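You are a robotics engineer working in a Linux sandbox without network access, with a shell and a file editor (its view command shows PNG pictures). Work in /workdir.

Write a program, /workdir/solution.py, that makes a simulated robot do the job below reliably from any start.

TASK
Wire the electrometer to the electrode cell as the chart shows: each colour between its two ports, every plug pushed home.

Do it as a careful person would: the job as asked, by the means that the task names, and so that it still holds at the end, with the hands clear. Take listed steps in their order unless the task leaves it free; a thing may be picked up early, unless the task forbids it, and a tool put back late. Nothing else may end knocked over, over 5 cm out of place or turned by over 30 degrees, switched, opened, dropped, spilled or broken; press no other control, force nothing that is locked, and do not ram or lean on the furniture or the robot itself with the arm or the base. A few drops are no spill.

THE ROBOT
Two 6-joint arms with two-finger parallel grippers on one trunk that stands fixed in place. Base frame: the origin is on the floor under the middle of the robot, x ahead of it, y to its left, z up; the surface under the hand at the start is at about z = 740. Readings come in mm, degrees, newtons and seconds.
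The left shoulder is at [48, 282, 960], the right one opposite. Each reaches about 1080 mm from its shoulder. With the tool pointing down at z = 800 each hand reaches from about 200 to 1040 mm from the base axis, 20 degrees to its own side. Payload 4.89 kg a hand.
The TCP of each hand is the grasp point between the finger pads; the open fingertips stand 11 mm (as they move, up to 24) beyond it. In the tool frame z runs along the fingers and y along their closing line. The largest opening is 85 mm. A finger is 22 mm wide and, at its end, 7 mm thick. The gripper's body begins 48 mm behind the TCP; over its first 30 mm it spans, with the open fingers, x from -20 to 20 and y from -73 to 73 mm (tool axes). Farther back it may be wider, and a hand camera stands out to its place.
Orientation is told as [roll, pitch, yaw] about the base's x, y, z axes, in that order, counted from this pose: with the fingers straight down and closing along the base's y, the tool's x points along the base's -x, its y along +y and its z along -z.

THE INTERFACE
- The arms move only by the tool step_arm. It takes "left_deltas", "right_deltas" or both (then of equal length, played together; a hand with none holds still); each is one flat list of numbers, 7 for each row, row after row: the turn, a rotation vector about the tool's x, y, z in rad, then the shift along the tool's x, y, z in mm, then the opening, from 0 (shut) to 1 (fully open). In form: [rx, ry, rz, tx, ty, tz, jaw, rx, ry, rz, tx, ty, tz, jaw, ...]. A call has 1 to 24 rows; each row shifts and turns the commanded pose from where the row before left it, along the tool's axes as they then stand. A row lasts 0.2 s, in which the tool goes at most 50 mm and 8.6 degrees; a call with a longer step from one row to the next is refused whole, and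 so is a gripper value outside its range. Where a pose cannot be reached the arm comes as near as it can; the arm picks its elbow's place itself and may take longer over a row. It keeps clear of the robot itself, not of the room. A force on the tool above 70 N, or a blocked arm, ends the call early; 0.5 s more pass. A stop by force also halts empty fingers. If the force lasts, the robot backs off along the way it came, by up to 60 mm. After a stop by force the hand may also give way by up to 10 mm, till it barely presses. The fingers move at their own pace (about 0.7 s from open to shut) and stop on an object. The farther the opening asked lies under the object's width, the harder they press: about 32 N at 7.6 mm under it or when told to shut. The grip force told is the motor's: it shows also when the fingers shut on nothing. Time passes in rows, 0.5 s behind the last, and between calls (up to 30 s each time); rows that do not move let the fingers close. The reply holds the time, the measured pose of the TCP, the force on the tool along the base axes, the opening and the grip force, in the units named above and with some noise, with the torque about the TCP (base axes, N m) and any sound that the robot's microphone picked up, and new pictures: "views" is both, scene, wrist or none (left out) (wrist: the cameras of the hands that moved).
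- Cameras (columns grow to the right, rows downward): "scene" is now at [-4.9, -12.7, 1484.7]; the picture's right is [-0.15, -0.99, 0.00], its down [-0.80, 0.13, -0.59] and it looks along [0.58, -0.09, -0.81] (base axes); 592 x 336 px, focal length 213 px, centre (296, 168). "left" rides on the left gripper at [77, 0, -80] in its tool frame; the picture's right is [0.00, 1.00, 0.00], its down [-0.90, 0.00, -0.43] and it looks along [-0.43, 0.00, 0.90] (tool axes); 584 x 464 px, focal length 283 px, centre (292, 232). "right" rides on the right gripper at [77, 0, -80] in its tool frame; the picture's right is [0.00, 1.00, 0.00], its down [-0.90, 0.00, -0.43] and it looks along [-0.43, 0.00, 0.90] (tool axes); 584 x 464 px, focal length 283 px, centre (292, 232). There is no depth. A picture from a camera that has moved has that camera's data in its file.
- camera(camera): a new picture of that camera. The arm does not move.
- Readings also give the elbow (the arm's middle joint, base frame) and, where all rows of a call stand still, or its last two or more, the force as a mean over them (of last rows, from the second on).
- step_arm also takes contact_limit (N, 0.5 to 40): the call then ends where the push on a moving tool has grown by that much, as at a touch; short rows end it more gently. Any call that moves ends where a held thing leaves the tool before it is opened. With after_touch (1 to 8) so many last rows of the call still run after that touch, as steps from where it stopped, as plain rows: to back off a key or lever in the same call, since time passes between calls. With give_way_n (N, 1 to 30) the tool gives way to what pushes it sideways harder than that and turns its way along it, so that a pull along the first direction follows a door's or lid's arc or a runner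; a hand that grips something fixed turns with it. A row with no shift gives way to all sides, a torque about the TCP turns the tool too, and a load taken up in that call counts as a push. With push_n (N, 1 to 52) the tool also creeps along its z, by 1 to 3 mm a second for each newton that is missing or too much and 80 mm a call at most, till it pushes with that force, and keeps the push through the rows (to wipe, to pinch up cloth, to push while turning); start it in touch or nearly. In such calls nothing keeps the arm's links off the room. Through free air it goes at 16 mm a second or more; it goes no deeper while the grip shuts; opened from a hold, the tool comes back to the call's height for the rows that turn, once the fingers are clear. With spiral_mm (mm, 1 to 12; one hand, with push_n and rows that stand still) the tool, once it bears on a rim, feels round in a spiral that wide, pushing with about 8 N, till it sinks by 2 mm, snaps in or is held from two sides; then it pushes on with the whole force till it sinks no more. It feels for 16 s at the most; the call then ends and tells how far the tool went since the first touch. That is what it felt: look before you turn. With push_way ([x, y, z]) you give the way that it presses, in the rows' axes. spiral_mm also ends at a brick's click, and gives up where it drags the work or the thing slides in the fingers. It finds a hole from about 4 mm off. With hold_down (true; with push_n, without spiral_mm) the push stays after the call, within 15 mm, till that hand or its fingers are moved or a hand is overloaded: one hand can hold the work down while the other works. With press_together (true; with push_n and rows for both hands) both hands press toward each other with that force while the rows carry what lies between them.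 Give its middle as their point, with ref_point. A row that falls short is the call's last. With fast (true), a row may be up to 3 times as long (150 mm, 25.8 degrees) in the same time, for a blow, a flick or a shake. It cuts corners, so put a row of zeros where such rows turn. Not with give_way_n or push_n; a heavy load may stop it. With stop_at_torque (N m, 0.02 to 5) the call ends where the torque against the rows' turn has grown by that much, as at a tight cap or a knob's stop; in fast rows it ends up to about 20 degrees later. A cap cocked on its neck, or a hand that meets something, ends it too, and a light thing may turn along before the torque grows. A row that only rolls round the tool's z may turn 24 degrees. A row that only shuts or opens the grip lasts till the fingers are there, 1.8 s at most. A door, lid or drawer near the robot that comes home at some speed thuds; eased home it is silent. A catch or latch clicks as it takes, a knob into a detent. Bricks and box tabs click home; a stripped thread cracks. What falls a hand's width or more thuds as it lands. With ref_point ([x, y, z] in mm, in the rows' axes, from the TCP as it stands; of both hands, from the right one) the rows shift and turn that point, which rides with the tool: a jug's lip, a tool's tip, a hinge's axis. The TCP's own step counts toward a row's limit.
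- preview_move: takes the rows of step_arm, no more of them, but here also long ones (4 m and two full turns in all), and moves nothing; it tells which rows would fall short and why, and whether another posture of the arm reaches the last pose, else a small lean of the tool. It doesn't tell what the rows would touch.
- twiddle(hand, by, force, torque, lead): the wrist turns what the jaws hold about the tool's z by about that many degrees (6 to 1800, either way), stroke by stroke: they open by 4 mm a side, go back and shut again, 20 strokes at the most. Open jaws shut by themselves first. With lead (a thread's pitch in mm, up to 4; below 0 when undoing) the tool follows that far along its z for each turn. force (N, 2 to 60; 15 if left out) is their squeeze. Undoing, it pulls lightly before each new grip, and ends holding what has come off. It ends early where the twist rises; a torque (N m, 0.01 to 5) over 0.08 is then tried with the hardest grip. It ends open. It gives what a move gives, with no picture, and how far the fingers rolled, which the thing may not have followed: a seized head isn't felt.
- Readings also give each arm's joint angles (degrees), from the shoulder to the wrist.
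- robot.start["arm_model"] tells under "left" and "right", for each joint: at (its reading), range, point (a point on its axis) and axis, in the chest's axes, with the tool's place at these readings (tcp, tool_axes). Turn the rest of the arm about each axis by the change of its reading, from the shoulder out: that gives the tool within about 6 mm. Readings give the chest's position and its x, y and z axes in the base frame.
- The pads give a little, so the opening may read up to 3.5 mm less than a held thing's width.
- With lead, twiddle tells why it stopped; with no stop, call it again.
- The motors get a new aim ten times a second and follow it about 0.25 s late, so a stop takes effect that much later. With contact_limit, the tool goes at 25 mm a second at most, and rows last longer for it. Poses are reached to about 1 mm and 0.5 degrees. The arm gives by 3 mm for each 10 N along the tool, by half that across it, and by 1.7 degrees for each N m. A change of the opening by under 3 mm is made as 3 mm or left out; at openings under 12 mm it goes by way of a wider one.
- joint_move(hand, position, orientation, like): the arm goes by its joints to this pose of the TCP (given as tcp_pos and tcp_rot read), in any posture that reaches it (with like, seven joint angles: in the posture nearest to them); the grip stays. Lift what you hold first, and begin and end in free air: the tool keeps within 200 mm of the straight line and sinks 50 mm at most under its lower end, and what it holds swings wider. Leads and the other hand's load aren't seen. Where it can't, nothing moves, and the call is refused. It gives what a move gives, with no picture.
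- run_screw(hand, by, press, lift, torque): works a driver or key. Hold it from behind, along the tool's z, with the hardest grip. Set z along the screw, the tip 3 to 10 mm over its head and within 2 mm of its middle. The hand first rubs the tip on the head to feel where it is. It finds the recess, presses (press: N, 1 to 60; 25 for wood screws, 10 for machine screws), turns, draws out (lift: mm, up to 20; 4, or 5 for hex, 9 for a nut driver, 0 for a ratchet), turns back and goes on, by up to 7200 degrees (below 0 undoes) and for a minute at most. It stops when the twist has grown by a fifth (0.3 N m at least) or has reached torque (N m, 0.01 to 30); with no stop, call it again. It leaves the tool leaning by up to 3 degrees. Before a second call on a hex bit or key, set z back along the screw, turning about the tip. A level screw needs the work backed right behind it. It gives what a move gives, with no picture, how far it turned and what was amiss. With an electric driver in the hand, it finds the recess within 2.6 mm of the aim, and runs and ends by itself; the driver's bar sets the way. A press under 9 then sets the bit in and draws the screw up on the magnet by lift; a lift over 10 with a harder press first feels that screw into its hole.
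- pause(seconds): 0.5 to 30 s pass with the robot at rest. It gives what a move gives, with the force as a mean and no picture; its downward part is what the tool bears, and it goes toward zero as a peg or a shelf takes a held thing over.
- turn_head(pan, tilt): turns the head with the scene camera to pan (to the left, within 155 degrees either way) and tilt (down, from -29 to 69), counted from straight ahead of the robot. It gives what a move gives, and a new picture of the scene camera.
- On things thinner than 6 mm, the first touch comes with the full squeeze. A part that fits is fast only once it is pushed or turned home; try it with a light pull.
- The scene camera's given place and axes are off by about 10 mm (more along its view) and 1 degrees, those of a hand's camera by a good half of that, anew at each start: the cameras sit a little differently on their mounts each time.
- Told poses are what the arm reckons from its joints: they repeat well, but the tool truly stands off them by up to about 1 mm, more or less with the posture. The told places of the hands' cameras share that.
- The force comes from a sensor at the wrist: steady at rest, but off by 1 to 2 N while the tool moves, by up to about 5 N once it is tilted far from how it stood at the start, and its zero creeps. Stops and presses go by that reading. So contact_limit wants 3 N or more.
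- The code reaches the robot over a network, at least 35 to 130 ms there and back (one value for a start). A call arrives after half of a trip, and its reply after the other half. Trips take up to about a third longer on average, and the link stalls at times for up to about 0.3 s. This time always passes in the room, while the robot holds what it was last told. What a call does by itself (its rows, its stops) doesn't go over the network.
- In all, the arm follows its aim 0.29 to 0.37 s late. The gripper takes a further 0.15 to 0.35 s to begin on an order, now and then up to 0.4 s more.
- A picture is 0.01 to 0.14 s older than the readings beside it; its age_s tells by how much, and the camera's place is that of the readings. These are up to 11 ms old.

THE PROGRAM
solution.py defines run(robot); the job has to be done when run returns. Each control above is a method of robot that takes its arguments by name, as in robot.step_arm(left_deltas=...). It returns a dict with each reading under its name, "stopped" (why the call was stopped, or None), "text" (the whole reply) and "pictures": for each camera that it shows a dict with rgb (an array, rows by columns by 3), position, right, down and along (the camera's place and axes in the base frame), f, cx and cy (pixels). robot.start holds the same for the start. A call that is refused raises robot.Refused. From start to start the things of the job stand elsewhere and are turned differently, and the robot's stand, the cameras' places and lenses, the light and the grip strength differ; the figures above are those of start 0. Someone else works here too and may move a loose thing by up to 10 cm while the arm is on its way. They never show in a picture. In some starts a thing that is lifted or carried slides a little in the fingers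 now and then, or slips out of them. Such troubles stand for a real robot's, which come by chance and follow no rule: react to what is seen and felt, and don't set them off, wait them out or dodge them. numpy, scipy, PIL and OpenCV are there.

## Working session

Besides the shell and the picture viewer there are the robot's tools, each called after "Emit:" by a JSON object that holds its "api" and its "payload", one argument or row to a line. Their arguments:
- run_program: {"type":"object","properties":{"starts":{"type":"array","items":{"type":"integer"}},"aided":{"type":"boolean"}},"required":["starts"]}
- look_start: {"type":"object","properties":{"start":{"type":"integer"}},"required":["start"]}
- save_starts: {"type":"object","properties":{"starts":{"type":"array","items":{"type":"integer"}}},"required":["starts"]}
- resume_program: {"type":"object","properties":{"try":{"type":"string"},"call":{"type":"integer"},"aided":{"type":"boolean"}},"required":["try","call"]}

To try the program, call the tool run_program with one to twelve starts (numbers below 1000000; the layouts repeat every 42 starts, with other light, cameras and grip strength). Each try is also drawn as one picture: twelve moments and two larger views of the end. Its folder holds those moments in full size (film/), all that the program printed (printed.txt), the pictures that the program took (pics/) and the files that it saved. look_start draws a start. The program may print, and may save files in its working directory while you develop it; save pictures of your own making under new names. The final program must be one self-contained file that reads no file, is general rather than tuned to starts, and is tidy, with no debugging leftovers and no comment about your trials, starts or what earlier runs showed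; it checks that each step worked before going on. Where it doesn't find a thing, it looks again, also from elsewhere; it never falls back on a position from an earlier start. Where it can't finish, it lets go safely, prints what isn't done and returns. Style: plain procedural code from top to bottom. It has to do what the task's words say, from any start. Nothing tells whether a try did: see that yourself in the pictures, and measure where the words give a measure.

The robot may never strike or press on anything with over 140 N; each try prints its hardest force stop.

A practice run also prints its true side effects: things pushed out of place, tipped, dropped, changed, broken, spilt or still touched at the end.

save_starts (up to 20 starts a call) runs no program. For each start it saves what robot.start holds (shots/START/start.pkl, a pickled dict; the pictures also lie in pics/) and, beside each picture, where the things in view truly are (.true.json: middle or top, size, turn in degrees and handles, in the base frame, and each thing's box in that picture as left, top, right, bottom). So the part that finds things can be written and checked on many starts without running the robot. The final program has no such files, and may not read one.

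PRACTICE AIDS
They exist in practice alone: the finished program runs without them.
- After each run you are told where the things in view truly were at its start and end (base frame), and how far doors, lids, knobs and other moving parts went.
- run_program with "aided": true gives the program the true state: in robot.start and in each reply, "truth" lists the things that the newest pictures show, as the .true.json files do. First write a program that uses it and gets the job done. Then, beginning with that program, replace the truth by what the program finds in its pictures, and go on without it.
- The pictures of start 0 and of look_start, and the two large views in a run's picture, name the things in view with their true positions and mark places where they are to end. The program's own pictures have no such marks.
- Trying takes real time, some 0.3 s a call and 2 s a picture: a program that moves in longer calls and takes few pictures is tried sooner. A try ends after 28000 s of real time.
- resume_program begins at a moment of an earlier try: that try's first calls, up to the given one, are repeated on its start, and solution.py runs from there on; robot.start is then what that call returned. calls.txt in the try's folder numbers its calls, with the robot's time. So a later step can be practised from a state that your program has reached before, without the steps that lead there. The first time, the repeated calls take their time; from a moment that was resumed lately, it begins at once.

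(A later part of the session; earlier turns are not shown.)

```bash
cd /workdir && cat src/f_plan.py; cat brief.sh; ls runs | tail -14
```

```text
# ---------------------------------------------------------------- planning

def fixed_obstacles():
    """Points on the boxes, on the cell's lid and knob, and on the apparatus to the left."""
    def block(xs, ys, zs):
        return np.array(list(product(xs, ys, zs)), float)

    fronts = np.r_[np.arange(-BOX_END, -26, 8), np.arange(27, BOX_END + 1, 8)]
    return np.vstack([block([0], fronts, [15, 35, 55, 68, 78]), block([20, 45, 70], fronts[::2], [78]),
                      block([10, 45], np.arange(-165, -100, 15), [90]), block([30, 50], [-145, -125], [106]),
                      block(np.arange(-150, 40, 10), [403], [8, 20]), block(np.arange(-150, 40, 15), [432], [45, 75]),
                      block(np.arange(-70, 40, 15), [408], np.arange(40, 260, 25))])


OBSTACLES = fixed_obstacles()


def obstacles_near(s, place, but=None):
    """Points on all that the hand must not touch near a place, apart from one plug."""
    lengths, widths = np.arange(-24.0, 17, 8), [-PLUG_RADIUS, 0, PLUG_RADIUS]
    parts = [along_plug(seat(s, port), 0, np.arange(-48.0, 17, 8), widths) for port in s.gaps]
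    parts += [along_plug(plug.place, plug.yaw, lengths, widths) for plug in s.loose if plug is not but]
    points = np.vstack([OBSTACLES] + [part.reshape(-1, 3) + rise * Z for part in parts for rise in (0, 4)])
    return points[np.linalg.norm((points - place)[:, :2], axis=1) < 160]


def clearance(pose, opening, points):
    """About how far the hand and its camera stay from these points."""
    x, y, z = ((points - pose[:3]) @ tool_axes(*pose[3:])).T
    back = FINGERTIP - z
    depth, width = hand_size(back, opening)
    hand = np.max([np.abs(x) - depth, 0.85 * (np.abs(y) - width), -back], axis=0)
    camera = np.max([np.abs(x - 65) - 40, np.abs(y) - 25, z + 60], axis=0)
    return np.minimum(hand, camera).min(initial=50.0)


def make_grip(s, place, yaw, tilt, roll, radius, lift, points, spread=0.0):
    """A grip on a round thing lying at this place, with the fingertips lift above the bench; None if it collides.

    What lies within spread of the thing is taken with it.  The grip's cost tells how doubtful it is,
    its cover how far the fingertips reach past the thing's axis.
    """
    fingers = tool_axes(yaw, tilt, roll)[:, 2]
    tips = lift + 11 * abs(np.sin(np.radians(tilt))) + (radius + 7) * abs(np.sin(np.radians(roll)))
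    cover = (tips - radius) / fingers[2]
    pose = np.r_[place + (cover - FINGERTIP) * fingers, yaw, tilt, roll]
    opening = GRIP_OPENING + 2 * (radius + spread - PLUG_RADIUS)
    room = clearance(pose, opening, points)
    if room < 0.5:
        return None
    widths = np.arange(radius + spread + 2.5, opening / 2 + 8, 1.5)
    footprints = along_plug(place, yaw, np.arange(-12.0, 13, 2), np.r_[-widths, widths])
    in_the_way = sample(s.clutter if lift < 2 * CORD_RADIUS else s.lumps, footprints).max()
    cost = 70 * np.clip(4 * in_the_way - 1, 0, 1) + 2 * max(0.0, 4 - room)
    for failed in s.failed:
        cost += 8 * (np.linalg.norm(pose[:3] - failed[:3]) < 20) + 25 * (np.abs(pose[:3] - failed[:3]).max() < 2.5)
    return SimpleNamespace(pose=pose, opening=opening, cover=cover, cost=cost, lift=lift)


def foreign_colour(s, colour, points):
    return max(sample(tint, points).max() for name, tint in s.tints.items() if name != colour)


def plug_grips(s, plug):
    """The ways to take a plug by its body, the best first; a firm one will do for pushing it home."""
    points, grips = obstacles_near(s, plug.place, plug), []
    leans = [(8, 0, 0.3), (0, 0, 0.3), (0, 0, 4.3), (-12, 0, 0.0), (-22, 0, 0.0), (20, 0, 0.0)]
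    leans += [(0, side * roll, 0.0) for roll in range(5, 30, 5) for side in (1, -1)]
    leans += [(tilt, roll, 0.0) for tilt in (-14, 14) for roll in (-14, 14)]
    for offset in (-6, -1, -11, 6, -16) if plug.place[0] > BENCH_EDGE - 5 else ():
        place = plug.place + offset * heading(plug.yaw)
        crossed = foreign_colour(s, plug.colour, along_plug(place, plug.yaw, np.arange(-13.0, 14, 2), [-3, 3])) > 0.4
        for tilt, roll, lift in leans:
            grip = make_grip(s, place, plug.yaw, tilt, roll, PLUG_RADIUS, lift, points)
            if grip:
                grip.firm = grip.cover > 3 and tilt >= 0 and -12 < offset < (0 if tilt else -5)
                grip.cost += 70 * crossed + 0.5 * abs(offset + 6) + 3 * max(0.0, 5 - grip.cover) + abs(tilt - 8) / 8
                grips.append(grip)
    return sorted(grips, key=lambda grip: grip.cost)


def cord_grips(s, colour, path):
    """The ways to take a cord that runs along this path, alone or with others.

    Each tells its length along the path and the yaw back to the start.
    """
    grips = []
    for step, (place, yaw) in list(enumerate(path))[2:60:2]:
        if place[0] < BENCH_EDGE + 8:
            continue
        points = obstacles_near(s, place)
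        crossed = foreign_colour(s, colour, along_plug(place, yaw, np.arange(-12.0, 13, 2))) > 0.4
        for turn, (roll, spread) in product((180, 0), ((0, 0), (-8, 0), (8, 0), (0, 5), (0, 10), (0, 16))):
            grip = make_grip(s, place, yaw + turn, 0, roll, CORD_RADIUS, -0.5, points, spread)
            if grip:
                grip.length, grip.forward, grip.alone = 5.0 * (step + 1), wrap(yaw + 180), not (crossed or spread)
                grip.cost += 0.12 * grip.length + abs(roll) + (turn == 0) + spread + 25 * (not grip.alone)
                grips.append(grip)
    return grips


def first_reachable(s, grips):
    """The first grip that the arm can reach, with its pose turned as the wrist has to."""
    for grip, turn in product(grips[:120], (0, 7, -7)):
        pose = within_reach(s, grip.pose + (0, 0, 0, turn, 0, 0))
        if pose is not None and within_reach(s, drawn_back(pose, HOVER)) is not None:
            grip.pose = pose
            return grip
    return None


def hindrance(s, port, plug):
    """The trouble that this plug would make in this port: hiding plugs near the panels, or crossing its own cord."""
    cost = abs(PORT_Y[port] - plug.place[1]) / 40
    for other in s.loose:
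        if other is not plug:
            x, y, _ = other.place
            cost += np.interp(-x, [80, 110], [1, 0]) * np.interp(abs(y - PORT_Y[port]), [30, 70], [45, 0])
            other_is_left = (other.place - plug.place) @ heading(plug.yaw + 90) > 0
            cost += 10 * (other.colour == plug.colour and other_is_left == (PORT_Y[port] > 0))
    return cost


def urgency(s, plug):
    """Low for plugs to be taken soon: first those that could be swept off the bench, then those near the panels."""
    anchored = any(s.wiring[port] == plug.colour for port in s.gaps)
    outermost = max(-other.place[0] for other in s.loose if other.colour == plug.colour)
    if not anchored and outermost > 160:
        return np.interp(outermost, [160, 220], [-12, -22])
    return np.interp(-plug.place[0], [30, 90, 110, 160, 200], [0, 6, 24, 24, 0]) - 8 * anchored


def jostling(s, colour, place, goals):
    """The trouble of taking a plug forward, since its stiff cord drives its twin on, toward a panel or off the bench."""
    cost = 0.0
    for twin in s.loose:
        if twin.colour == colour and np.linalg.norm(twin.place - place) > 8:
            shove = np.interp((goals - place) @ heading(twin.yaw), [20, 160], [0, 1])
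            cost = shove * np.interp(-twin.place[0], [75, 130, 175, 205], [70, 15, 15, 60])
    return cost


def free_spot(s, colour, place, yaws, least, handle=0.0):
    """A clear place, no nearer than least to this one, and one of the yaws for a plug held handle mm behind its middle."""
    crowding = blur(s.clutter + 3 * s.lumps, 4)
    spots = np.array(list(product(np.arange(-190.0, -95, 10), np.arange(-330.0, 340, 15), [PLUG_RADIUS])))
    distances = np.linalg.norm(spots - place, axis=1)
    costs = 0.4 * distances + 0.3 * np.abs(spots[:, 0] + 125) + 1000 * (distances < least)
    costs += 0.6 * jostling(s, colour, place, spots)
    for port in s.gaps:
        costs += 1000 * (s.wiring[port] == colour) * (np.linalg.norm(spots - seat(s, port), axis=1) > CORD_LENGTH - 110)
    options = []
    for yaw in yaws:
        hands = spots - handle * heading(yaw)
        astray = np.linalg.norm(hands - hands.clip((BENCH_EDGE + 10, -380, 0), (-70, 350, 10)), axis=1)
        around = along_plug(np.zeros(3), yaw, np.arange(-40.0, 41, 10), [-20, -10, 0, 10, 20]).reshape(-1, 3)
        crowd = sample(crowding, spots[:, None] + around).mean(axis=1)
        options += zip(costs + 900 * crowd + 5 * astray + 0.2 * abs(yaw - yaws[0]), spots, [yaw] * len(spots))
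    options.sort(key=lambda option: option[0])
    for _, spot, yaw in options[:30]:
        if within_reach(s, [*spot[:2], 25, yaw, 0, 0]) is not None:
            return spot, yaw
    return options[0][1:]


def overhanging_cords(s, colour):
    """The cords of this colour that run over the front edge, traced from there inward."""
    edge = along_plug(np.array([BENCH_EDGE + 5, 0, CORD_RADIUS]), 90, np.arange(-400.0, 430))
    shown = np.float32(sample(blur(s.tints[colour], 1.2), edge))
    return [max((trace_cord(s, colour, edge[row, 0], yaw) for yaw in range(-60, 61, 30)), key=len)
            for row, _ in peaks(shown, 31, 0.35)[:3]]


def lost_cord(s, colour):
    """The cord of a plug that does not show, traced back from where it was last seen to where it may rise to a port."""
    ends = [(plug.place, plug.yaw) for plug in s.loose if plug.colour == colour]
    ends += [(onto(min(s.charts, key=lambda c: abs(c.eye[1] - PORT_Y[port])), seat(s, port)), 0.0)
             for port in s.gaps if s.wiring[port] == colour]
    if ends:
        path = trace_cord(s, colour, ends[0][0] + RELIEF_END * heading(ends[0][1]), ends[0][1] + 180)
    else:
        _, _, _, (column, row) = cv2.minMaxLoc(blur(s.tints[colour], 2))
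        start = np.r_[MAP_CORNER + (row, column), CORD_RADIUS]
        path = max((trace_cord(s, colour, start, yaw) for yaw in range(0, 360, 45)), key=len)
    return [(place, yaw + 180) for place, yaw in path[:22:-1]]


def cord_step(s, colour, end, path, cost, rise):
    """The step, if there is one, that moves the end of a lead by the cord along this path."""
    grip = first_reachable(s, sorted(cord_grips(s, colour, path), key=lambda grip: grip.cost))
    return [(cost + grip.cost, pull_cord, (colour, end, grip, rise))] if grip else []


def list_steps(s):
    """All that could be done next, as (cost, action, its arguments)."""
    steps = [(30 * s.setbacks[port] - 50, push_again, (port,)) for port, gap in s.gaps.items() if gap > s.allowed[port]]
    for plug in s.loose:
        ports = [port for port, colour in s.wiring.items() if colour == plug.colour and port not in s.gaps]
        grips, cost = plug_grips(s, plug), urgency(s, plug)
        firm, best = first_reachable(s, [grip for grip in grips if grip.firm]), first_reachable(s, grips)
        for port in ports if firm else []:
            trouble = hindrance(s, port, plug) + jostling(s, plug.colour, plug.place, s.ports[port]) + 8 * s.setbacks[port]
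            steps.append((cost + firm.cost + trouble, move_plug, (plug, firm, port)))
        cost = max(cost, 0) + 20 * any(twin.colour == plug.colour and twin.place[0] > max(plug.place[0], -75) for twin in s.loose)
        if best and (plug.place[0] > -95 or not firm or firm.cost > best.cost + 15):
            steps.append((cost + best.cost + 20, move_plug, (plug, best, None)))
        if not best or best.cost > 15:
            path = trace_cord(s, plug.colour, plug.place + RELIEF_END * heading(plug.yaw), plug.yaw + 180)
            steps += cord_step(s, plug.colour, plug.place, path, cost + 35, 35)
    for colour in COLOURS:
        if sum(plug.colour == colour for plug in s.loose) + sum(s.wiring[port] == colour for port in s.gaps) < 2:
            for cost, path in [(0, path) for path in overhanging_cords(s, colour)] + [(70, lost_cord(s, colour))]:
                steps += cord_step(s, colour, path[0][0], path, cost, 100) if path else []
    return steps


# one line per step
grep -v -E " gap | survey| inhand| chart| cal" runs/$1/notes.txt | sed -E 's/ was=.*score=/ s/; s/colour=[a-z]+//; s/pose=\[[^]]*\]//; s/action=//; s/what=//; s/slant=\[0.0, /[/; s/force=\[([-0-9.]+),[^]]*\]/F\1/; s/heard=//; s/heard: //; s/cost=([-0-9]+)\.[0-9]+/c\1/; s/cover=/cv/' | awk '{ if($3=="step"){printf "\n%s %s",$1,$2; s=4} else s=3; for(i=s;i<=NF;i++) printf " %s",$i; printf " |"}' | cut -c1-${2:-260}; echo
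016_start7
016_start8
017_start0
017_start10
017_start11
017_start12
017_start23
017_start27
017_start4
017_start5
017_start6
017_start7
017_start8
017_start9
```

```bash
cd /workdir && cp -r src v/src_017; for r in 6 7 8; do echo "== $r"; sh brief.sh 017_start$r 200; done
```

```text
== 6

14 t37 move_plug c-15 (red@[-167, 59]/-77 grip(c1 t8 r0 l0) 1) | hover s0.95 | grip c0 cv4.71 | press F-1.4 | press F-5.7 | push gap=-1.63 F-9.1 (snap) | push gap=-1.84 F-17.5 (snap) |
27 t89 move_plug c-1 (red@[-204, 50]/-76 grip(c1 t8 r0 l0) 8) | hover s0.94 | grip c0 cv4.71 | press F-2.5 | press F-4.9 | push gap=-1.29 F-9.3 (snap) | push gap=-2.49 F-15.5 (snap) | push gap=-3.56 F
41 t148 move_plug c6 (green@[-195, -94]/101 grip(c2 t0 r-5 l0) 0) | hover s0.96 | grip c1 cv5.34 | press F-3.7 | press F-3.1 | push gap=0.48 F-14.6 (snap) | push gap=-1.07 F-20.0 (snap) |
54 t210 move_plug c8 (white@[-54, -106]/63 grip(c3 t0 r-10 l0) 9) | hover s0.90 | grip c3 cv4.22 | press F-3.2 | press F-3.6 | push gap=-0.79 F-10.0 (snap) | push gap=-1.57 F-18.1 (snap) |
67 t262 move_plug c28 (white@[-94, -76]/58 grip(c7 t8 r0 l0) None) | hover s0.58 | grip c4 cv5.34 | lay spot=[-110.0, -30.0, 6.5] turn=58.76 |
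75 t309 move_plug c24 (blue@[-98, 353]/95 grip(c1 t8 r0 l0) 5) | hover s0.95 | grip c0 cv4.71 | press F-3.8 | press F-3.7 | push gap=0.60 F-15.1 (snap) | push gap=-0.95 F-20.4 (snap) |
88 t374 move_plug c22 (blue@[-131, 349]/94 grip(c1 t8 r0 l0) 2) | hover s0.91 | grip c0 cv4.71 | press F-2.5 | press F-3.5 | push gap=-0.17 F-12.2 (snap) | push gap=-0.74 F-22.1 (snap) |
101 t430 move_plug c31 (yellow@[-33, 62]/-73 grip(c11 t0 r20 l0) None) | hover s0.97 | grip c11 cv2.00 | lay spot=[-170.0, 225.0, 6.5] turn=-72.96 |
109 t485 move_plug c26 (yellow@[-101, 46]/-61 grip(c7 t8 r0 l0) None) | hover s0.97 | grip c6 cv4.71 | lay spot=[-130.0, 255.0, 6.5] turn=-60.77 | caught F1.6 |
118 t537 move_plug c9 (yellow@[-187, 259]/-132 grip(c1 t8 r0 l0) 7) | hover s0.98 | grip c0 cv4.71 | press F0.1 | press F-4.0 | push gap=-1.01 F-8.8 (snap) | push gap=-2.22 F-15.9 (snap) | push gap=-3
132 t602 move_plug c37 (white@[-89, 41]/53 grip(c17 t0 r0 l4) None) | hover s0.72 | grip c8 cv4.71 | lay spot=[-140.0, -105.0, 6.5] turn=52.56 |
140 t653 move_plug c19 (green@[-111, 1]/30 grip(c1 t8 r0 l0) 6) | hover s0.93 | grip c0 cv4.71 | press F-5.0 | press F-4.5 | push gap=-0.20 F-12.0 (snap) | push gap=-0.48 F-21.6 (snap) |
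153 t703 move_plug c25 (white@[-136, -64]/31 grip(c1 t8 r0 l0) 3) | hover s0.66 | grip c0 cv4.71 | press F-2.5 | press F-6.6 | push gap=-1.12 F-10.4 (snap) | push gap=-1.34 F-19.4 (snap) |
166 t758 move_plug c28 (yellow@[-107, 103]/0 grip(c14 t8 r0 l0) 4) | hover s0.92 |
169 t786 move_plug c28 (yellow@[-108, 103]/0 grip(c14 t0 r10 l0) 4) | hover s0.96 | grip c78 cv4.71 | press F-13.3 | press F-4.0 | press F-9.0 | push gap=7.25 F-35.1 () |
184 t846 move_plug c48 (yellow@[-46, 50]/-11 grip(c28 t0 r10 l0) None) | hover s0.93 |
187 t874 move_plug c55 (yellow@[-46, 50]/-11 grip(c35 t0 r20 l0) None) | hover s0.87 | grip c86 cv0.61 |
193 t913 move_plug c16 (yellow@[-55, 53]/-3 grip(c22 t0 r10 l0) 4) | hover s0.00 |
197 t944 push_again cost=-50 (8) | push gap=0.42 F-14.7 () | push gap=-0.78 F-21.4 () |
205 t979 move_plug c47 (yellow@[-55, 54]/-4 grip(c53 t0 r10 l0) 4) | hover s0.00 |
208 t1008 move_plug c52 (yellow@[-55, 54]/-3 grip(c58 t0 r10 l0) 4) | hover s0.00 |
212 t1042 move_plug c32 (yellow@[-58, 62]/-11 grip(c13 t20 r0 l0) None) | hover s0.74 |
216 t1074 move_plug c45 (yellow@[-58, 61]/-11 grip(c50 t0 r15 l0) 4) | hover s0.93 | grip c101 cv2.00 |
220 t1106 pull_cord c40 (yellow [-65.4, 54.9, 6.5] grip(c5 t0 r0 l-0) 35) | cord length=45.00 opening=12.00 | lay spot=[-130.0, -60.0, 6.5] turn=-58.20 |
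228 t1163 pull_cord c78 (yellow [-105.4, -24.5, 6.5] grip(c32 t0 r0 l-0) 35) | cord length=15.00 opening=22.00 | caught F2.9 |
237 t1204 move_plug c46 (yellow@[-104, -13]/-52 grip(c15 t0 r0 l4) None) | hover s0.91 | grip c11 cv2.20 | lay spot=[-100.0, -90.0, 6.5] turn=-37.29 |
245 t1250 move_plug c16 (yellow@[-106, -83]/-37 grip(c1 t8 r0 l0) 4) | hover s0.91 | grip c0 cv4.71 | press F-7.4 | press F-16.2 | press F-17.9 | press F-17.6 | press F-21.2 | press F-19.8 | press F-2
268 t1325 move_plug c28 (yellow@[-134, 210]/36 grip(c1 t8 r0 l0) 4) | hover s0.96 | grip c0 cv4.71 | press F-2.7 | press F-3.0 | push gap=0.29 F-12.0 (snap) | push gap=-0.13 F-21.9 (snap) |

== 7

14 t37 move_plug c-16 (red@[-168, 128]/-111 grip(c1 t0 r-5 l0) 1) | hover s0.96 | grip c1 cv5.34 | press F-4.3 | press F-3.9 | push gap=1.00 F-16.0 (snap) |
26 t88 move_plug c0 (red@[-201, 133]/-109 grip(c1 t8 r0 l0) 8) | hover s0.96 | grip c0 cv4.71 | press F-4.0 | press F-3.9 | push gap=0.77 F-14.6 (snap) | push gap=0.57 F-23.3 (snap) |
39 t148 move_plug c15 (white@[-41, -63]/81 grip(c11 t0 r-15 l0) 9) | hover s0.92 | grip c10 cv3.11 | press F-2.5 | press F-7.0 | push gap=-0.37 F-10.5 (snap) | push gap=-1.17 F-17.3 (snap) |
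52 t201 move_plug c20 (white@[-77, -58]/81 grip(c1 t8 r0 l0) None) | hover s0.86 | grip c0 cv4.71 | lay spot=[-110.0, -15.0, 6.5] turn=82.61 |
60 t249 move_plug c24 (blue@[-97, 323]/90 grip(c4 t0 r5 l0) 5) | hover s0.94 | grip c3 cv5.34 | press F-20.3 | press F-19.9 | press F-18.4 | press F-18.0 | press F-17.2 | press F-17.7 | press F-16.7 |
79 t335 move_plug c21 (blue@[-94, -5]/-28 grip(c3 t0 r-5 l0) 5) | hover s0.96 | grip c10 cv2.20 | lay spot=[-100.0, -105.0, 6.5] turn=-16.91 |
88 t387 move_plug c29 (green@[-158, -76]/96 grip(c9 t0 r0 l4) None) | hover s0.95 | grip c9 cv2.20 | lay spot=[-160.0, 75.0, 6.5] turn=54.00 |
96 t438 move_plug c10 (green@[-158, 76]/64 grip(c1 t8 r0 l0) 6) | hover s0.90 | grip c0 cv4.71 | press F-16.5 | press F-5.1 | press F-11.7 | press F-7.9 | press F-5.9 | press F-2.1 | push gap=7.41 F-0
113 t501 push_again cost=-50 (6) | push gap=4.05 F-25.6 () |
121 t539 push_again cost=-20 (6) | push gap=-0.05 F-10.8 (snap) | push gap=-0.15 F-19.3 (snap) |
129 t576 pull_cord c36 (green [-198.7, -20.6, 6.5] grip(c2 t0 r0 l-0) 35) | cord length=15.00 opening=12.00 | lay spot=[-190.0, -150.0, 6.5] turn=61.91 |
136 t624 move_plug c9 (green@[-187, -131]/27 grip(c1 t8 r0 l0) 0) | hover s0.92 | grip c0 cv4.71 | press F-3.2 | press F-3.8 | push gap=-0.16 F-12.2 (snap) | push gap=-0.26 F-20.5 (snap) |
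150 t690 move_plug c42 (blue@[-103, -102]/-47 grip(c3 t8 r0 l0) 5) | hover s0.94 | grip c9 cv2.20 | lay spot=[-190.0, -135.0, 6.5] turn=-45.38 |
158 t738 move_plug c24 (blue@[-189, -135]/-65 grip(c9 t8 r0 l0) 5) | hover s0.94 | grip c8 cv4.71 | press F-4.0 | press F-3.8 | push gap=0.20 F-11.4 (snap) | push gap=0.10 F-20.7 (snap) |
171 t793 move_plug c42 (yellow@[-29, 98]/-100 grip(c23 t0 r20 l0) None) | hover s0.99 |
174 t823 move_plug c44 (yellow@[-64, 105]/-101 grip(c1 t0 r5 l0) None) | hover s0.98 | grip c1 cv5.34 | lay spot=[-170.0, 255.0, 6.5] turn=-90.00 |
183 t878 push_again cost=-50 (0) | push gap=0.86 F-12.7 () | push gap=0.66 F-22.1 () |
191 t914 move_plug c17 (white@[-107, -41]/72 grip(c1 t8 r0 l0) 3) | hover s0.77 | grip c0 cv4.71 | press F-2.0 | press F-6.0 | push gap=-0.48 F-9.1 (snap) | push gap=-0.78 F-19.5 (snap) |
204 t967 move_plug c19 (blue@[-119, 250]/69 grip(c1 t8 r0 l0) 2) | hover s0.83 | grip c3 cv4.71 | press F-4.5 | press F-3.4 | push gap=0.63 F-15.6 (snap) | push gap=0.33 F-24.0 (snap) |
218 t1020 push_again cost=-50 (1) | push gap=0.32 F-13.0 () | push gap=0.12 F-23.3 () |
226 t1054 pull_cord c37 (yellow [-40.8, -29.5, 6.5] grip(c2 t0 r0 l-0) 35) | cord length=15.00 opening=12.00 | lay spot=[-120.0, -45.0, 6.5] turn=-112.89 |
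233 t1100 move_plug c63 (yellow@[-131, 129]/-121 grip(c19 t0 r0 l4) None) | hover s0.87 | grip c14 cv2.20 | lay spot=[-110.0, 285.0, 6.5] turn=-90.00 |
242 t1153 move_plug c27 (yellow@[-148, -51]/-147 grip(c1 t8 r0 l0) 4) | hover s0.93 | grip c0 cv4.71 | press F-20.2 | press F-9.3 | press F-20.6 | press F-17.6 | press F-15.3 | press F-5.3 | push gap=
260 t1213 move_plug c34 (yellow@[-121, 251]/162 grip(c9 t0 r0 l0) 7) | hover s0.98 | grip c9 cv6.20 | press F-4.6 | press F-3.4 | push gap=1.40 F-14.8 (snap) | push gap=1.00 F-25.4 (snap) |

== 8

14 t36 move_plug c-14 (red@[-162, 71]/-97 grip(c1 t8 r0 l0) 1) | hover s0.94 | grip c1 cv5.34 | press F-1.6 | press F-6.0 | push gap=-0.89 F-11.1 (snap) | push gap=-1.10 F-21.8 (snap) |
27 t92 move_plug c0 (red@[-199, 79]/-102 grip(c1 t8 r0 l0) 8) | hover s0.94 | grip c0 cv4.71 | press F-0.8 | press F-5.4 | push gap=-1.16 F-9.3 (snap) | push gap=-1.80 F-16.3 (snap) |
40 t151 move_plug c4 (green@[-203, -92]/85 grip(c1 t8 r0 l0) 0) | hover s0.93 | grip c0 cv4.71 | press F-3.0 | press F-3.5 | push gap=-0.28 F-11.6 (snap) | push gap=-0.49 F-18.3 (snap) |
53 t213 move_plug c10 (white@[-54, -100]/95 grip(c5 t0 r-10 l0) 9) | hover s0.94 | grip c5 cv5.34 | press F-2.1 | press F-5.2 | push gap=-1.13 F-9.9 (snap) | push gap=-2.33 F-17.2 (snap) |
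67 t267 move_plug c20 (white@[-92, -100]/89 grip(c1 t8 r0 l0) None) | hover s0.90 | grip c0 cv4.71 | lay spot=[-110.0, -30.0, 6.5] turn=89.98 |
75 t316 move_plug c29 (blue@[-201, 5]/-83 grip(c9 t0 r0 l4) None) | hover s0.94 | grip c9 cv2.20 | lay spot=[-150.0, 0.0, 6.5] turn=-83.50 |
84 t369 push_again cost=-50 (1) | push gap=0.10 F-13.9 () | push gap=-0.53 F-22.6 () |
92 t405 move_plug c27 (blue@[-154, 2]/-71 grip(c1 t8 r0 l0) 5) | hover s0.92 | grip c0 cv4.71 | press F-3.1 | press F-3.4 | push gap=-0.98 F-9.7 (snap) | push gap=-1.55 F-19.7 (snap) |
105 t459 move_plug c9 (blue@[-97, 324]/90 grip(c1 t8 r0 l0) 2) | hover s0.91 | grip c0 cv4.71 | press F-4.4 | press F-3.7 | push gap=-0.13 F-12.9 (snap) | push gap=-1.19 F-21.4 (snap) |
118 t514 move_plug c40 (white@[-109, -34]/94 grip(c6 t0 r-5 l0) None) | hover s0.67 | grip c9 cv2.20 | shed pull=[0.4, 0.4, 0.0] slack=[-84.3, -10.7, 65.0, 94.1, 0.0, 0.0] |
126 t558 move_plug c49 (yellow@[-60, 43]/-91 grip(c7 t0 r5 l0) None) | hover s0.97 | grip c7 cv5.34 | lay spot=[-190.0, 75.0, 6.5] turn=-90.00 |
135 t614 push_again cost=-50 (2) | push gap=0.55 F-15.0 () | push gap=-0.51 F-20.7 () | push gap=-2.91 F-23.9 () |
144 t651 move_plug c35 (yellow@[-23, 26]/-102 grip(c15 t-12 r0 l0) None) | hover s0.99 | grip c13 cv4.31 | lay spot=[-100.0, 15.0, 6.5] turn=-18.00 |
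152 t701 move_plug c-13 (yellow@[-109, 2]/-53 grip(c3 t8 r0 l0) 4) | hover s0.94 | grip c5 cv4.71 | lay spot=[-130.0, -180.0, 6.5] turn=-53.75 |
160 t753 move_plug c-5 (yellow@[-130, -180]/-57 grip(c1 t8 r0 l0) 4) | hover s0.95 | grip c0 cv4.71 | press F-1.7 | press F-6.9 | push gap=-0.61 F-11.0 (snap) | push gap=-0.89 F-18.5 (snap) |
173 t811 move_plug c41 (white@[-111, -37]/99 grip(c6 t8 r0 l0) None) | hover s0.72 | grip c17 cv2.20 |
179 t855 move_plug c41 (yellow@[-224, 19]/-104 grip(c22 t0 r0 l4) None) | hover s0.98 | grip c14 cv2.20 | lay spot=[-100.0, 0.0, 6.5] turn=-54.00 |
187 t908 move_plug c43 (yellow@[-102, 1]/-53 grip(c3 t8 r0 l0) 7) | hover s0.96 | grip c6 cv4.71 | lay spot=[-120.0, -195.0, 6.5] turn=-53.03 |
196 t961 push_again cost=-50 (4) | push gap=1.67 F-21.1 () |
204 t1000 push_again cost=-20 (4) | push gap=1.67 F-20.4 () | push gap=-0.88 F-22.1 () |
213 t1041 push_again cost=10 (4) | push gap=1.88 F-20.1 () | push gap=-0.31 F-20.7 () | push gap=-2.64 F-24.9 () |
222 t1079 pull_cord c42 (white [-38.8, -180.1, 6.5] grip(c8 t0 r0 l-0) 35) | cord length=65.00 opening=12.00 | lay spot=[-100.0, -255.0, 6.5] turn=96.22 |
229 t1127 move_plug c31 (yellow@[-135, -196]/-96 grip(c9 t8 r0 l0) 7) | hover s0.97 | grip c8 cv4.71 | press F-2.0 | press F-6.3 | push gap=-0.98 F-10.8 (snap) | push gap=-1.12 F-19.0 (snap) |
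242 t1178 move_plug c46 (green@[-154, -105]/-20 grip(c10 t0 r0 l4) None) | hover s0.93 | grip c9 cv2.20 | lay spot=[-170.0, -150.0, 6.5] turn=-20.02 |
250 t1224 move_plug c17 (green@[-170, -150]/-20 grip(c1 t8 r0 l0) 6) | hover s0.93 | grip c0 cv4.71 | press F-3.5 | press F-2.8 | push gap=-0.39 F-15.3 (snap) | push gap=-0.68 F-22.0 (snap) |
264 t1280 move_plug c42 (white@[-107, -117]/87 grip(c9 t0 r0 l4) None) | hover s0.88 | grip c9 cv2.20 | lay spot=[-150.0, -180.0, 6.5] turn=88.05 | shed pull=[-0.1, -0.5, 0.0] slack=[-114.0, -215.8, 1
283 t1372 pull_cord c55 (white [-157.3, -155.4, 6.5] grip(c4 t0 r0 l-0) 35) | cord length=35.00 opening=12.00 | lay spot=[-120.0, -120.0, 6.5] turn=115.75 |
290 t1417 move_plug c30 (white@[-122, -118]/116 grip(c9 t8 r0 l0) 3) | hover s0.94 | grip c8 cv4.71 | press F-0.9 | press F-6.4 | push gap=-1.53 F-9.0 (snap) | push gap=-2.10 F-17.7 (snap) |
```

```bash
cd /workdir && for r in 0 4 5 6 7 8 9 10 11 12 23 27; do echo "$r steps $(grep -c ' step ' runs/017_start$r/notes.txt) $(tail -1 runs/017_start$r/notes.txt | cut -d' ' -f1-2) pushagain $(grep -c 'action=push_again' runs/017_start$r/notes.txt) shed $(grep -c ' shed ' runs/017_start$r/notes.txt) caught $(grep -c ' caught ' runs/017_start$r/notes.txt) snaps $(grep -c 'snap' runs/017_start$r/notes.txt)"; done; ls runs/017_start11 runs/017_start11/film; cat runs/017_start11/printed.txt | head -20
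```

```text
0 steps 15 192 t835 pushagain 2 shed 0 caught 0 snaps 20
4 steps 20 221 t1041 pushagain 0 shed 0 caught 1 snaps 17
5 steps 17 205 t919 pushagain 1 shed 0 caught 0 snaps 21
6 steps 28 281 t1379 pushagain 1 shed 0 caught 2 snaps 22
7 steps 24 274 t1276 pushagain 4 shed 0 caught 0 snaps 19
8 steps 28 303 t1474 pushagain 5 shed 2 caught 0 snaps 20
9 steps 14 185 t809 pushagain 0 shed 0 caught 0 snaps 17
10 steps 24 273 t1236 pushagain 3 shed 0 caught 0 snaps 20
11 steps 80 625 t3217 pushagain 62 shed 2 caught 1 snaps 18
12 steps 18 213 t999 pushagain 1 shed 0 caught 1 snaps 20
23 steps 25 283 t1301 pushagain 0 shed 0 caught 3 snaps 21
27 steps 18 215 t1014 pushagain 1 shed 0 caught 3 snaps 19
runs/017_start11:
calls.txt
film
film.png
log.pkl
notes.txt
pics
printed.txt
solution.py

runs/017_start11/film:
00_0s.png
01_63s.png
02_155s.png
03_292s.png
04_475s.png
05_749s.png
06_1056s.png
07_1380s.png
08_1726s.png
09_2125s.png
10_2624s.png
11_3231s.png
Not done, because no way was found to go on. Not home: the blue plug for port 6 from the left.
real 6850 cpu 162
```

```bash
cd /workdir && sh brief.sh 017_start11 420 | head -24 | tail -16; for r in 10 23; do echo "== $r"; sh brief.sh 017_start$r 230; done
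```

```text
93 t421 move_plug c44 (yellow@[-65, 53]/-101 grip(c1 t0 r5 l0) None) | hover s0.98 | grip c1 cv5.34 | lay spot=[-130.0, 225.0, 6.5] turn=-90.00 |
102 t478 push_again cost=-50 (2) | push gap=0.85 F-17.5 () | push gap=-0.43 F-23.8 () |
110 t516 move_plug c22 (white@[-158, -147]/97 grip(c1 t8 r0 l0) 3) | hover s0.83 | grip c0 cv4.71 | press F-1.1 | press F-5.4 | push gap=-1.15 F-8.8 (snap) | push gap=-2.35 F-16.2 (snap) |
123 t576 pull_cord c42 (yellow [-42.3, -61.6, 6.5] grip(c7 t0 r0 l-0) 35) | cord length=45.00 opening=12.00 | lay spot=[-150.0, -165.0, 6.5] turn=-68.07 |
130 t627 move_plug c50 (yellow@[-115, -116]/-8 grip(c7 t8 r0 l0) None) | hover s0.96 | grip c6 cv4.71 | lay spot=[-110.0, -75.0, 6.5] turn=-8.29 |
138 t674 move_plug c26 (yellow@[-111, -76]/-5 grip(c1 t8 r0 l0) 7) | hover s0.95 | grip c0 cv4.71 | press F-2.2 | press F-2.9 | push gap=-0.60 F-10.5 (snap) | push gap=-1.09 F-20.0 (snap) |
151 t726 move_plug c20 (yellow@[-152, 195]/159 grip(c1 t8 r0 l0) 4) | hover s0.98 | grip c0 cv4.71 | press F-2.7 | press F-3.7 | push gap=-1.01 F-10.9 (snap) | push gap=-1.29 F-18.9 (snap) |
165 t785 move_plug c46 (green@[-108, -18]/-169 grip(c12 t0 r0 l4) None) | hover s0.96 | grip c29 cv2.20 | lay spot=[-130.0, 195.0, 6.5] turn=-90.00 | caught F-0.1 |
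176 t843 move_plug c20 (green@[-165, 160]/64 grip(c1 t8 r0 l0) 6) | hover s0.90 | grip c0 cv4.71 | press F-1.1 | press F-3.0 | push gap=1.64 F-18.7 () | push gap=-0.55 F-21.7 () |
191 t905 push_again cost=-50 (5) |
198 t941 push_again cost=-50 (6) | push gap=1.58 F-20.0 () | push gap=-1.53 F-18.9 () | push gap=-3.94 F-20.6 () |
209 t983 push_again cost=-20 (5) |
216 t1020 push_again cost=-20 (6) | push gap=1.58 F-17.5 () | push gap=-0.61 F-19.4 () | push gap=-3.65 F-19.9 () |
227 t1060 push_again cost=10 (5) |
234 t1097 push_again cost=10 (6) | push gap=2.50 F-20.2 () | push gap=0.31 F-23.7 () |
243 t1135 push_again cost=40 (5) |
== 10

14 t36 move_plug c-18 (red@[-174, 133]/-94 grip(c1 t0 r-5 l0) 1) | hover s0.97 | grip c1 cv5.34 | press F-3.4 | press F-3.0 | push gap=-0.30 F-13.7 (snap) | push gap=-0.51 F-22.3 (snap) |
27 t87 move_plug c0 (red@[-211, 130]/-89 grip(c1 t8 r0 l0) 8) | hover s0.95 | grip c0 cv4.71 | press F-2.7 | press F-6.1 | push gap=-0.76 F-9.5 (snap) | push gap=-0.98 F-17.6 (snap) |
40 t148 move_plug c12 (white@[-70, -21]/95 grip(c4 t8 r0 l0) 9) | hover s0.85 | grip c3 cv4.71 | press F-0.6 | press F-3.6 | push gap=-1.17 F-9.6 () | push gap=-3.00 F-15.1 (snap) | push gap=-3.29 F-25.5 (snap) |
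54 t203 move_plug c26 (green@[-151, -138]/105 grip(c1 t8 r0 l0) 6) | hover s0.97 | grip c0 cv4.71 | press F-0.8 | press F-4.4 | push gap=0.04 F-10.5 () | push gap=-3.00 F-13.8 (snap) | push gap=-3.21 F-24.0 (snap) |
68 t256 move_plug c39 (blue@[-94, 325]/91 grip(c9 t0 r0 l4) None) | hover s0.95 | grip c9 cv2.20 | lay spot=[-170.0, 270.0, 6.5] turn=90.00 |
77 t307 move_plug c0 (blue@[-171, 278]/104 grip(c1 t0 r-5 l0) 2) | hover s0.93 | grip c1 cv5.34 | press F-0.9 | press F-5.9 | push gap=-0.92 F-9.3 (snap) | push gap=-2.05 F-18.0 (snap) |
90 t362 move_plug c34 (white@[-60, -189]/80 grip(c15 t0 r-15 l0) None) | hover s0.23 |
93 t391 move_plug c37 (blue@[-135, 237]/85 grip(c1 t8 r0 l0) 5) | hover s0.92 | grip c0 cv4.71 | press F-0.7 | press F-4.8 | push gap=-0.41 F-9.8 () | push gap=-2.11 F-14.6 (snap) | push gap=-2.46 F-25.2 (snap) |
107 t451 move_plug c40 (green@[-97, -90]/116 grip(c15 t0 r0 l4) None) | hover s0.90 | grip c15 cv2.20 | lay spot=[-140.0, -60.0, 6.5] turn=90.00 |
115 t499 move_plug c23 (green@[-138, -54]/110 grip(c1 t8 r0 l0) 0) | hover s0.96 | grip c0 cv4.71 | press F-1.4 | press F-4.5 | push gap=1.33 F-17.0 () | push gap=-2.70 F-12.5 (snap) | push gap=-2.84 F-21.4 (snap) |
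129 t558 move_plug c42 (white@[-107, 89]/65 grip(c9 t0 r0 l4) None) | hover s0.86 | grip c9 cv2.20 | lay spot=[-130.0, 165.0, 6.5] turn=66.24 |
137 t604 move_plug c47 (yellow@[-69, 67]/-88 grip(c3 t0 r10 l0) None) | hover s0.97 | grip c3 cv4.22 | lay spot=[-130.0, 240.0, 6.5] turn=-88.16 |
145 t654 move_plug c31 (yellow@[-28, 26]/-107 grip(c11 t-12 r0 l0) None) | hover s0.99 | grip c10 cv4.31 | lay spot=[-100.0, 60.0, 6.5] turn=-90.00 |
153 t702 move_plug c18 (yellow@[-103, 46]/-132 grip(c1 t8 r0 l0) 4) | hover s0.98 | grip c0 cv4.71 | press F-0.4 | press F-5.4 | push gap=-1.06 F-9.1 (snap) | push gap=-1.55 F-17.3 (snap) |
166 t753 move_plug c34 (yellow@[-141, 241]/-166 grip(c9 t8 r0 l0) 7) | hover s0.99 | grip c10 cv4.71 | press F-1.6 | press F-5.7 | push gap=-0.64 F-9.3 (snap) | push gap=-1.06 F-20.0 (snap) |
183 t821 push_again cost=-50 (6) |
189 t854 push_again cost=-20 (6) | push gap=4.05 F-28.1 () |
197 t890 move_plug c36 (white@[-129, 165]/91 grip(c18 t8 r0 l0) 3) | hover s0.68 | grip c6 cv4.71 | lay spot=[-180.0, 150.0, 6.5] turn=90.00 |
206 t938 push_again cost=-50 (5) | push gap=3.57 F-24.6 () |
213 t972 move_plug c14 (white@[-180, 156]/114 grip(c9 t8 r0 l0) 3) | hover s0.63 | grip c8 cv4.71 | press F-3.8 | press F-14.2 | press F-14.0 | press F-13.9 | press F-18.7 | press F-18.0 | press F-18.7 | press F-10.8 | press F-9.8
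236 t1050 move_plug c47 (white@[-135, -133]/-50 grip(c12 t0 r0 l4) None) | hover s0.94 | grip c5 cv4.71 | lay spot=[-130.0, -195.0, 6.5] turn=-48.42 |
244 t1094 move_plug c47 (white@[-147, -148]/-54 grip(c12 t0 r-5 l0) None) | hover s0.97 | grip c11 cv5.34 | lay spot=[-130.0, -195.0, 6.5] turn=-10.93 |
252 t1138 move_plug c47 (white@[-127, -141]/-47 grip(c12 t0 r0 l4) None) | hover s0.89 | grip c11 cv2.20 | lay spot=[-130.0, -195.0, 6.5] turn=-46.51 |
260 t1182 move_plug c61 (white@[-141, -148]/-53 grip(c32 t8 r0 l0) 3) | hover s0.94 | grip c27 cv4.71 | press F-2.5 | press F-7.0 | push gap=-0.64 F-12.2 (snap) | push gap=-0.78 F-21.4 (snap) |

== 23

14 t38 move_plug c-6 (red@[-208, 68]/-120 grip(c1 t8 r0 l0) 1) | hover s0.96 | grip c0 cv4.71 | press F-1.8 | press F-6.0 | push gap=-0.89 F-9.1 (snap) | push gap=-1.10 F-16.2 (snap) |
27 t94 move_plug c9 (green@[-215, -85]/77 grip(c1 t8 r0 l0) 0) | hover s0.94 | grip c0 cv4.71 | press F-5.2 | press F-2.8 | push gap=0.73 F-16.5 (snap) |
39 t156 move_plug c19 (white@[-65, -32]/64 grip(c1 t8 r0 l0) 9) | hover s0.69 | grip c0 cv4.71 | press F-2.1 | press F-3.1 | push gap=-0.83 F-9.4 (snap) | push gap=-1.89 F-15.6 (snap) | push gap=-4.36 F-18.3 (snap) |
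53 t211 move_plug c20 (white@[-64, -100]/57 grip(c1 t8 r0 l0) None) | hover s0.65 | grip c0 cv4.71 | lay spot=[-100.0, -75.0, 6.5] turn=58.17 |
61 t257 move_plug c32 (blue@[-135, 342]/76 grip(c1 t8 r0 l0) 2) | hover s0.91 | grip c0 cv4.71 | press F-2.9 | press F-3.3 | push gap=0.33 F-12.7 (snap) | push gap=-1.09 F-18.0 (snap) |
74 t312 move_plug c32 (blue@[-97, 341]/81 grip(c3 t8 r0 l0) 5) | hover s0.92 | grip c3 cv4.71 | press F-4.2 | press F-3.0 | push gap=0.28 F-15.1 (snap) | push gap=-1.49 F-18.9 (snap) |
87 t376 move_plug c29 (red@[-191, 56]/-157 grip(c9 t0 r0 l4) None) | hover s0.97 | grip c9 cv2.20 | lay spot=[-130.0, 15.0, 6.5] turn=-90.00 |
98 t437 move_plug c38 (yellow@[-29, 60]/-89 grip(c18 t0 r25 l0) None) | hover s0.95 | grip c13 cv0.88 | lay spot=[-130.0, -30.0, 6.5] turn=-53.07 |
106 t489 move_plug c13 (white@[-100, -76]/58 grip(c1 t8 r0 l0) 3) | hover s0.69 | grip c0 cv4.71 | press F-16.0 | press F-4.3 | press F-12.2 | press F-8.3 | press F-4.4 | push gap=-0.84 F-9.1 (snap) | push gap=-2.11 F-15.9 (snap) 
123 t548 move_plug c19 (green@[-130, -185]/-67 grip(c1 t8 r0 l0) 6) | hover s0.96 | grip c0 cv4.71 | press F-3.6 | press F-6.8 | push gap=-1.24 F-9.3 (snap) | push gap=-2.16 F-17.5 (snap) |
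136 t600 pull_cord c54 (yellow [-74.6, 22.9, 6.5] grip(c15 t0 r0 l-0) 35) | cord length=125.00 opening=12.00 | lay spot=[-150.0, -135.0, 6.5] turn=-116.65 | caught F-0.7 |
145 t654 move_plug c53 (yellow@[-136, -59]/-88 grip(c9 t0 r0 l4) None) | hover s0.96 | grip c9 cv2.20 | lay spot=[-160.0, -150.0, 6.5] turn=-89.28 | caught F1.0 |
154 t704 move_plug c59 (yellow@[-149, -106]/-96 grip(c15 t0 r0 l4) None) | hover s0.98 | grip c40 cv2.20 | lay spot=[-100.0, -60.0, 6.5] turn=-90.00 |
163 t752 move_plug c64 (yellow@[-99, -56]/-90 grip(c3 t0 r10 l0) 7) | hover s0.94 | grip c3 cv4.22 | press F-8.9 | press F-19.4 | press F-17.9 | press F-17.9 | press F-15.8 | press F-17.4 | press F-19.1 | press F-18.3 | press F-18
186 t818 move_plug c30 (yellow@[-20, -126]/-8 grip(c30 t0 r15 l0) 7) | hover s0.86 |
189 t844 move_plug c35 (yellow@[-20, -126]/-7 grip(c35 t0 r15 l0) 7) | hover s0.87 | grip c114 cv3.11 | caught F-3.6 | lay spot=[-130.0, -255.0, 6.5] turn=-8.48 |
199 t896 move_plug c37 (yellow@[-139, -213]/-63 grip(c1 t8 r0 l0) 7) | hover s0.97 | grip c0 cv4.71 | press F-1.6 | press F-5.7 | push gap=-1.54 F-8.8 (snap) | push gap=-1.69 F-15.3 (snap) | push gap=-3.45 F-21.9 (snap) |
215 t952 move_plug c107 (red@[-90, 11]/-6 grip(c88 t0 r15 l0) None) | hover s0.88 |
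220 t985 pull_cord c108 (red [-90.4, 11.2, 6.5] grip(c73 t0 r0 l-0) 35) | cord length=25.00 opening=12.00 |
227 t1025 move_plug c117 (red@[-91, 12]/-5 grip(c97 t0 r25 l0) None) | hover s0.91 | grip c171 cv0.88 | lay spot=[-150.0, 165.0, 6.5] turn=-4.99 |
234 t1068 move_plug c19 (yellow@[-163, 120]/-94 grip(c3 t8 r0 l0) 4) | hover s0.97 | grip c3 cv4.71 | press F-1.2 | press F-5.7 | push gap=-1.68 F-9.1 (snap) | push gap=-2.38 F-17.7 (snap) |
249 t1126 pull_cord c62 (red [-134.6, 86.7, 6.5] grip(c11 t0 r0 l-0) 35) | cord length=95.00 opening=12.00 | lay spot=[-120.0, 0.0, 6.5] turn=-95.53 |
260 t1175 move_plug c93 (red@[-133, 90]/-2 grip(c71 t8 r0 l0) 8) | hover s0.64 | grip c70 cv4.71 |
265 t1209 move_plug c101 (red@[-136, 91]/2 grip(c79 t8 r0 l0) 8) | hover s0.79 | grip c79 cv5.34 |
270 t1243 move_plug c109 (red@[-137, 91]/2 grip(c87 t8 r0 l0) 8) | hover s0.78 | grip c86 cv4.71 | press F-4.1 | press F-9.2 | push gap=1.98 F-19.5 () | push gap=-2.33 F-16.2 (snap) |
```

```bash
cd /workdir && grep -n -E " shed | caught " runs/017_start*/notes.txt | cut -c1-170; cat calls.py; cat mkexp.py; cat t26.py | head -40
```

```text
runs/017_start11/notes.txt:191:171 t810 caught force=[-0.1, -0.5, -0.6] pose=[-125.5, 157.8, 84.2, -39.6, 0.3, -0.5]
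runs/017_start11/notes.txt:328:254 t1181 shed pull=[0.1, -0.4, -0.8] slack=[-70.0, -78.3, 65.0, 0.2, 0.0, 0.0]
runs/017_start11/notes.txt:746:457 t2242 shed pull=[0.4, -0.3, -1.1] slack=[-70.0, -65.6, 65.0, 0.0, 0.0, 0.0]
runs/017_start12/notes.txt:131:130 t585 caught force=[-0.2, 0.4, 0.8] pose=[-165.6, 218.6, 36.0, -69.1, -0.1, -0.1]
runs/017_start23/notes.txt:141:140 t625 caught force=[-0.7, 1.6, 2.7] pose=[-81.8, 2.6, 37.4, -116.8, -0.1, 0.0]
runs/017_start23/notes.txt:155:149 t672 caught force=[1.0, -0.7, 0.2] pose=[-156.9, -132.8, 84.7, -89.3, -0.3, 0.0]
runs/017_start23/notes.txt:220:193 t856 caught force=[-3.6, -0.5, 1.7] pose=[-27.3, -131.7, 40.0, -8.2, -0.5, 15.0]
runs/017_start27/notes.txt:189:172 t780 caught force=[5.2, 7.2, -1.7] pose=[-115.7, -146.8, 83.7, 90.9, 0.9, -0.2]
runs/017_start27/notes.txt:205:181 t828 caught force=[4.3, 4.3, -0.8] pose=[-161.9, -112.0, 83.6, 91.0, 0.2, -0.3]
runs/017_start27/notes.txt:221:190 t876 caught force=[0.8, 0.3, -0.2] pose=[-128.2, -146.1, 83.9, 83.3, 0.0, -0.3]
runs/017_start4/notes.txt:215:183 t838 caught force=[2.5, -3.6, -2.7] pose=[-122.6, 135.1, 121.3, -60.4, 0.6, 7.8]
runs/017_start6/notes.txt:113:113 t504 caught force=[1.6, -5.7, -1.7] pose=[-121.8, 204.8, 80.9, -60.8, 8.2, 0.0]
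runs/017_start6/notes.txt:348:232 t1172 caught force=[2.9, -4.0, 0.8] pose=[-146.5, 15.3, 29.4, -40.8, 0.5, -0.0]
runs/017_start8/notes.txt:120:121 t524 shed pull=[0.4, 0.4, 0.0] slack=[-84.3, -10.7, 65.0, 94.1, 0.0, 0.0]
runs/017_start8/notes.txt:339:271 t1307 shed pull=[-0.1, -0.5, 0.0] slack=[-114.0, -215.8, 161.3, 49.0, 0.0, 0.0]
from lg import *
L=load(sys.argv[1]); a,b=int(sys.argv[2]),int(sys.argv[3])
n=notes(L)[-1]
for e in L:
    if e['kind']=='note' and a<=e['call']<=b: print('   NOTE',e['tag'])
    if e['kind']=='call' and a<=e['call']<=b:
        r=e['reply']
        if 'left_tcp_pos' not in r: print(e['call'],e['name']); continue
        p=S.spin(-n['yaw'])@(np.array(r['left_tcp_pos'])-n['origin']); ro=r['left_tcp_rot']
        print(e['call'],r['t'],p.round(1),'y%.1f t%.1f r%.1f'%(S.wrap(ro[2]-n['yaw']),-ro[1],ro[0]),'F',(S.spin(-n['yaw'])@r['left_wrist_force']).round(1),'w',r['left_grip_width'],('J',r['left_joint angles']) if len(sys.argv)>4 else '',[l[:60] for l in r["text"].split("\n") if not l.startswith(("stops so",'left','right','chest','head ','t:','pictures'))] or '')
from lg import *
run,call,body=sys.argv[1],int(sys.argv[2]),sys.argv[3]
L=load(run); n=[n for n in notes(L) if n['call']<=call][-1]; st=[m for m in notes(L,'step') if m['call']<=call]
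h=[m for m in notes(L,'inhand') if m['call']<=call]
base=''.join(open(f).read() for f in sorted(glob.glob('src/[a-g]_*.py')))+open('src/z_run.py').read()
pre='''
def restore(robot):
    robot.start.setdefault("arm_model",%r); robot.start.setdefault("chest position",%r)
    s=SimpleNamespace(robot=robot,reply=robot.start,mount=np.array(%r),heard=[],wiring=%r,gaps=%r,loose=[],failed=[],setbacks=[0]*10,allowed=[HOME_GAP]*10,
        origin=np.array(%r),yaw=%r,ports=np.array(%r))
    take_hand(s,"left")
'''%(L[0]['reply']['arm_model'],list(L[0]['reply']['chest position']),n['mount'].tolist(),st[-1]['wiring'],{k:float(v) for k,v in st[-1]['gaps'].items()},n['origin'].tolist(),float(n['yaw']),n['ports'].tolist())
if h: pre+='    s.held=SimpleNamespace(offset=np.array(%r),tilt=%r); s.port=%d\n'%(h[-1]['held']['offset'].tolist(),float(h[-1]['held']['tilt']),h[-1]['port'])
pre+='    return s\n'
open('solution.py','w').write(base+pre+open(body).read()+open('src/harness.py').read())
from lg import *
import collections
for run in sorted(glob.glob('runs/016_*')):
    L=load(run[5:]); T={}; out=collections.defaultdict(list); W=notes(L,'step')[0]['wiring']
    for e in L:
        if e['kind']=='call' and e['reply'].get('truth'): T=e['reply']['truth']
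        if e['kind']=='note' and e['tag']=='gap':
            c=[S.spin(-e['yaw'])@(np.array(t['centre'])-e['origin']) for t in T if 'plug' in t['name'] and t['name'].startswith(W[e['port']])]
            c=[q for q in c if np.linalg.norm(q-e['ports'][e['port']])<45]
            v=view(L,e) if 0 else None
            out[e['port']].append((e['gap'],c[0][0] if c else np.nan))
    print(run[5:],' | '.join('%d: %.1f±%.1f [%.1f]'%(p,np.median([g for g,_ in v]),np.std([g for g,_ in v[-6:]]),np.nanmedian([t for _,t in v[-4:]])) for p,v in sorted(out.items())))
print([t for t in T if 'plug' in t['name']][0])
```

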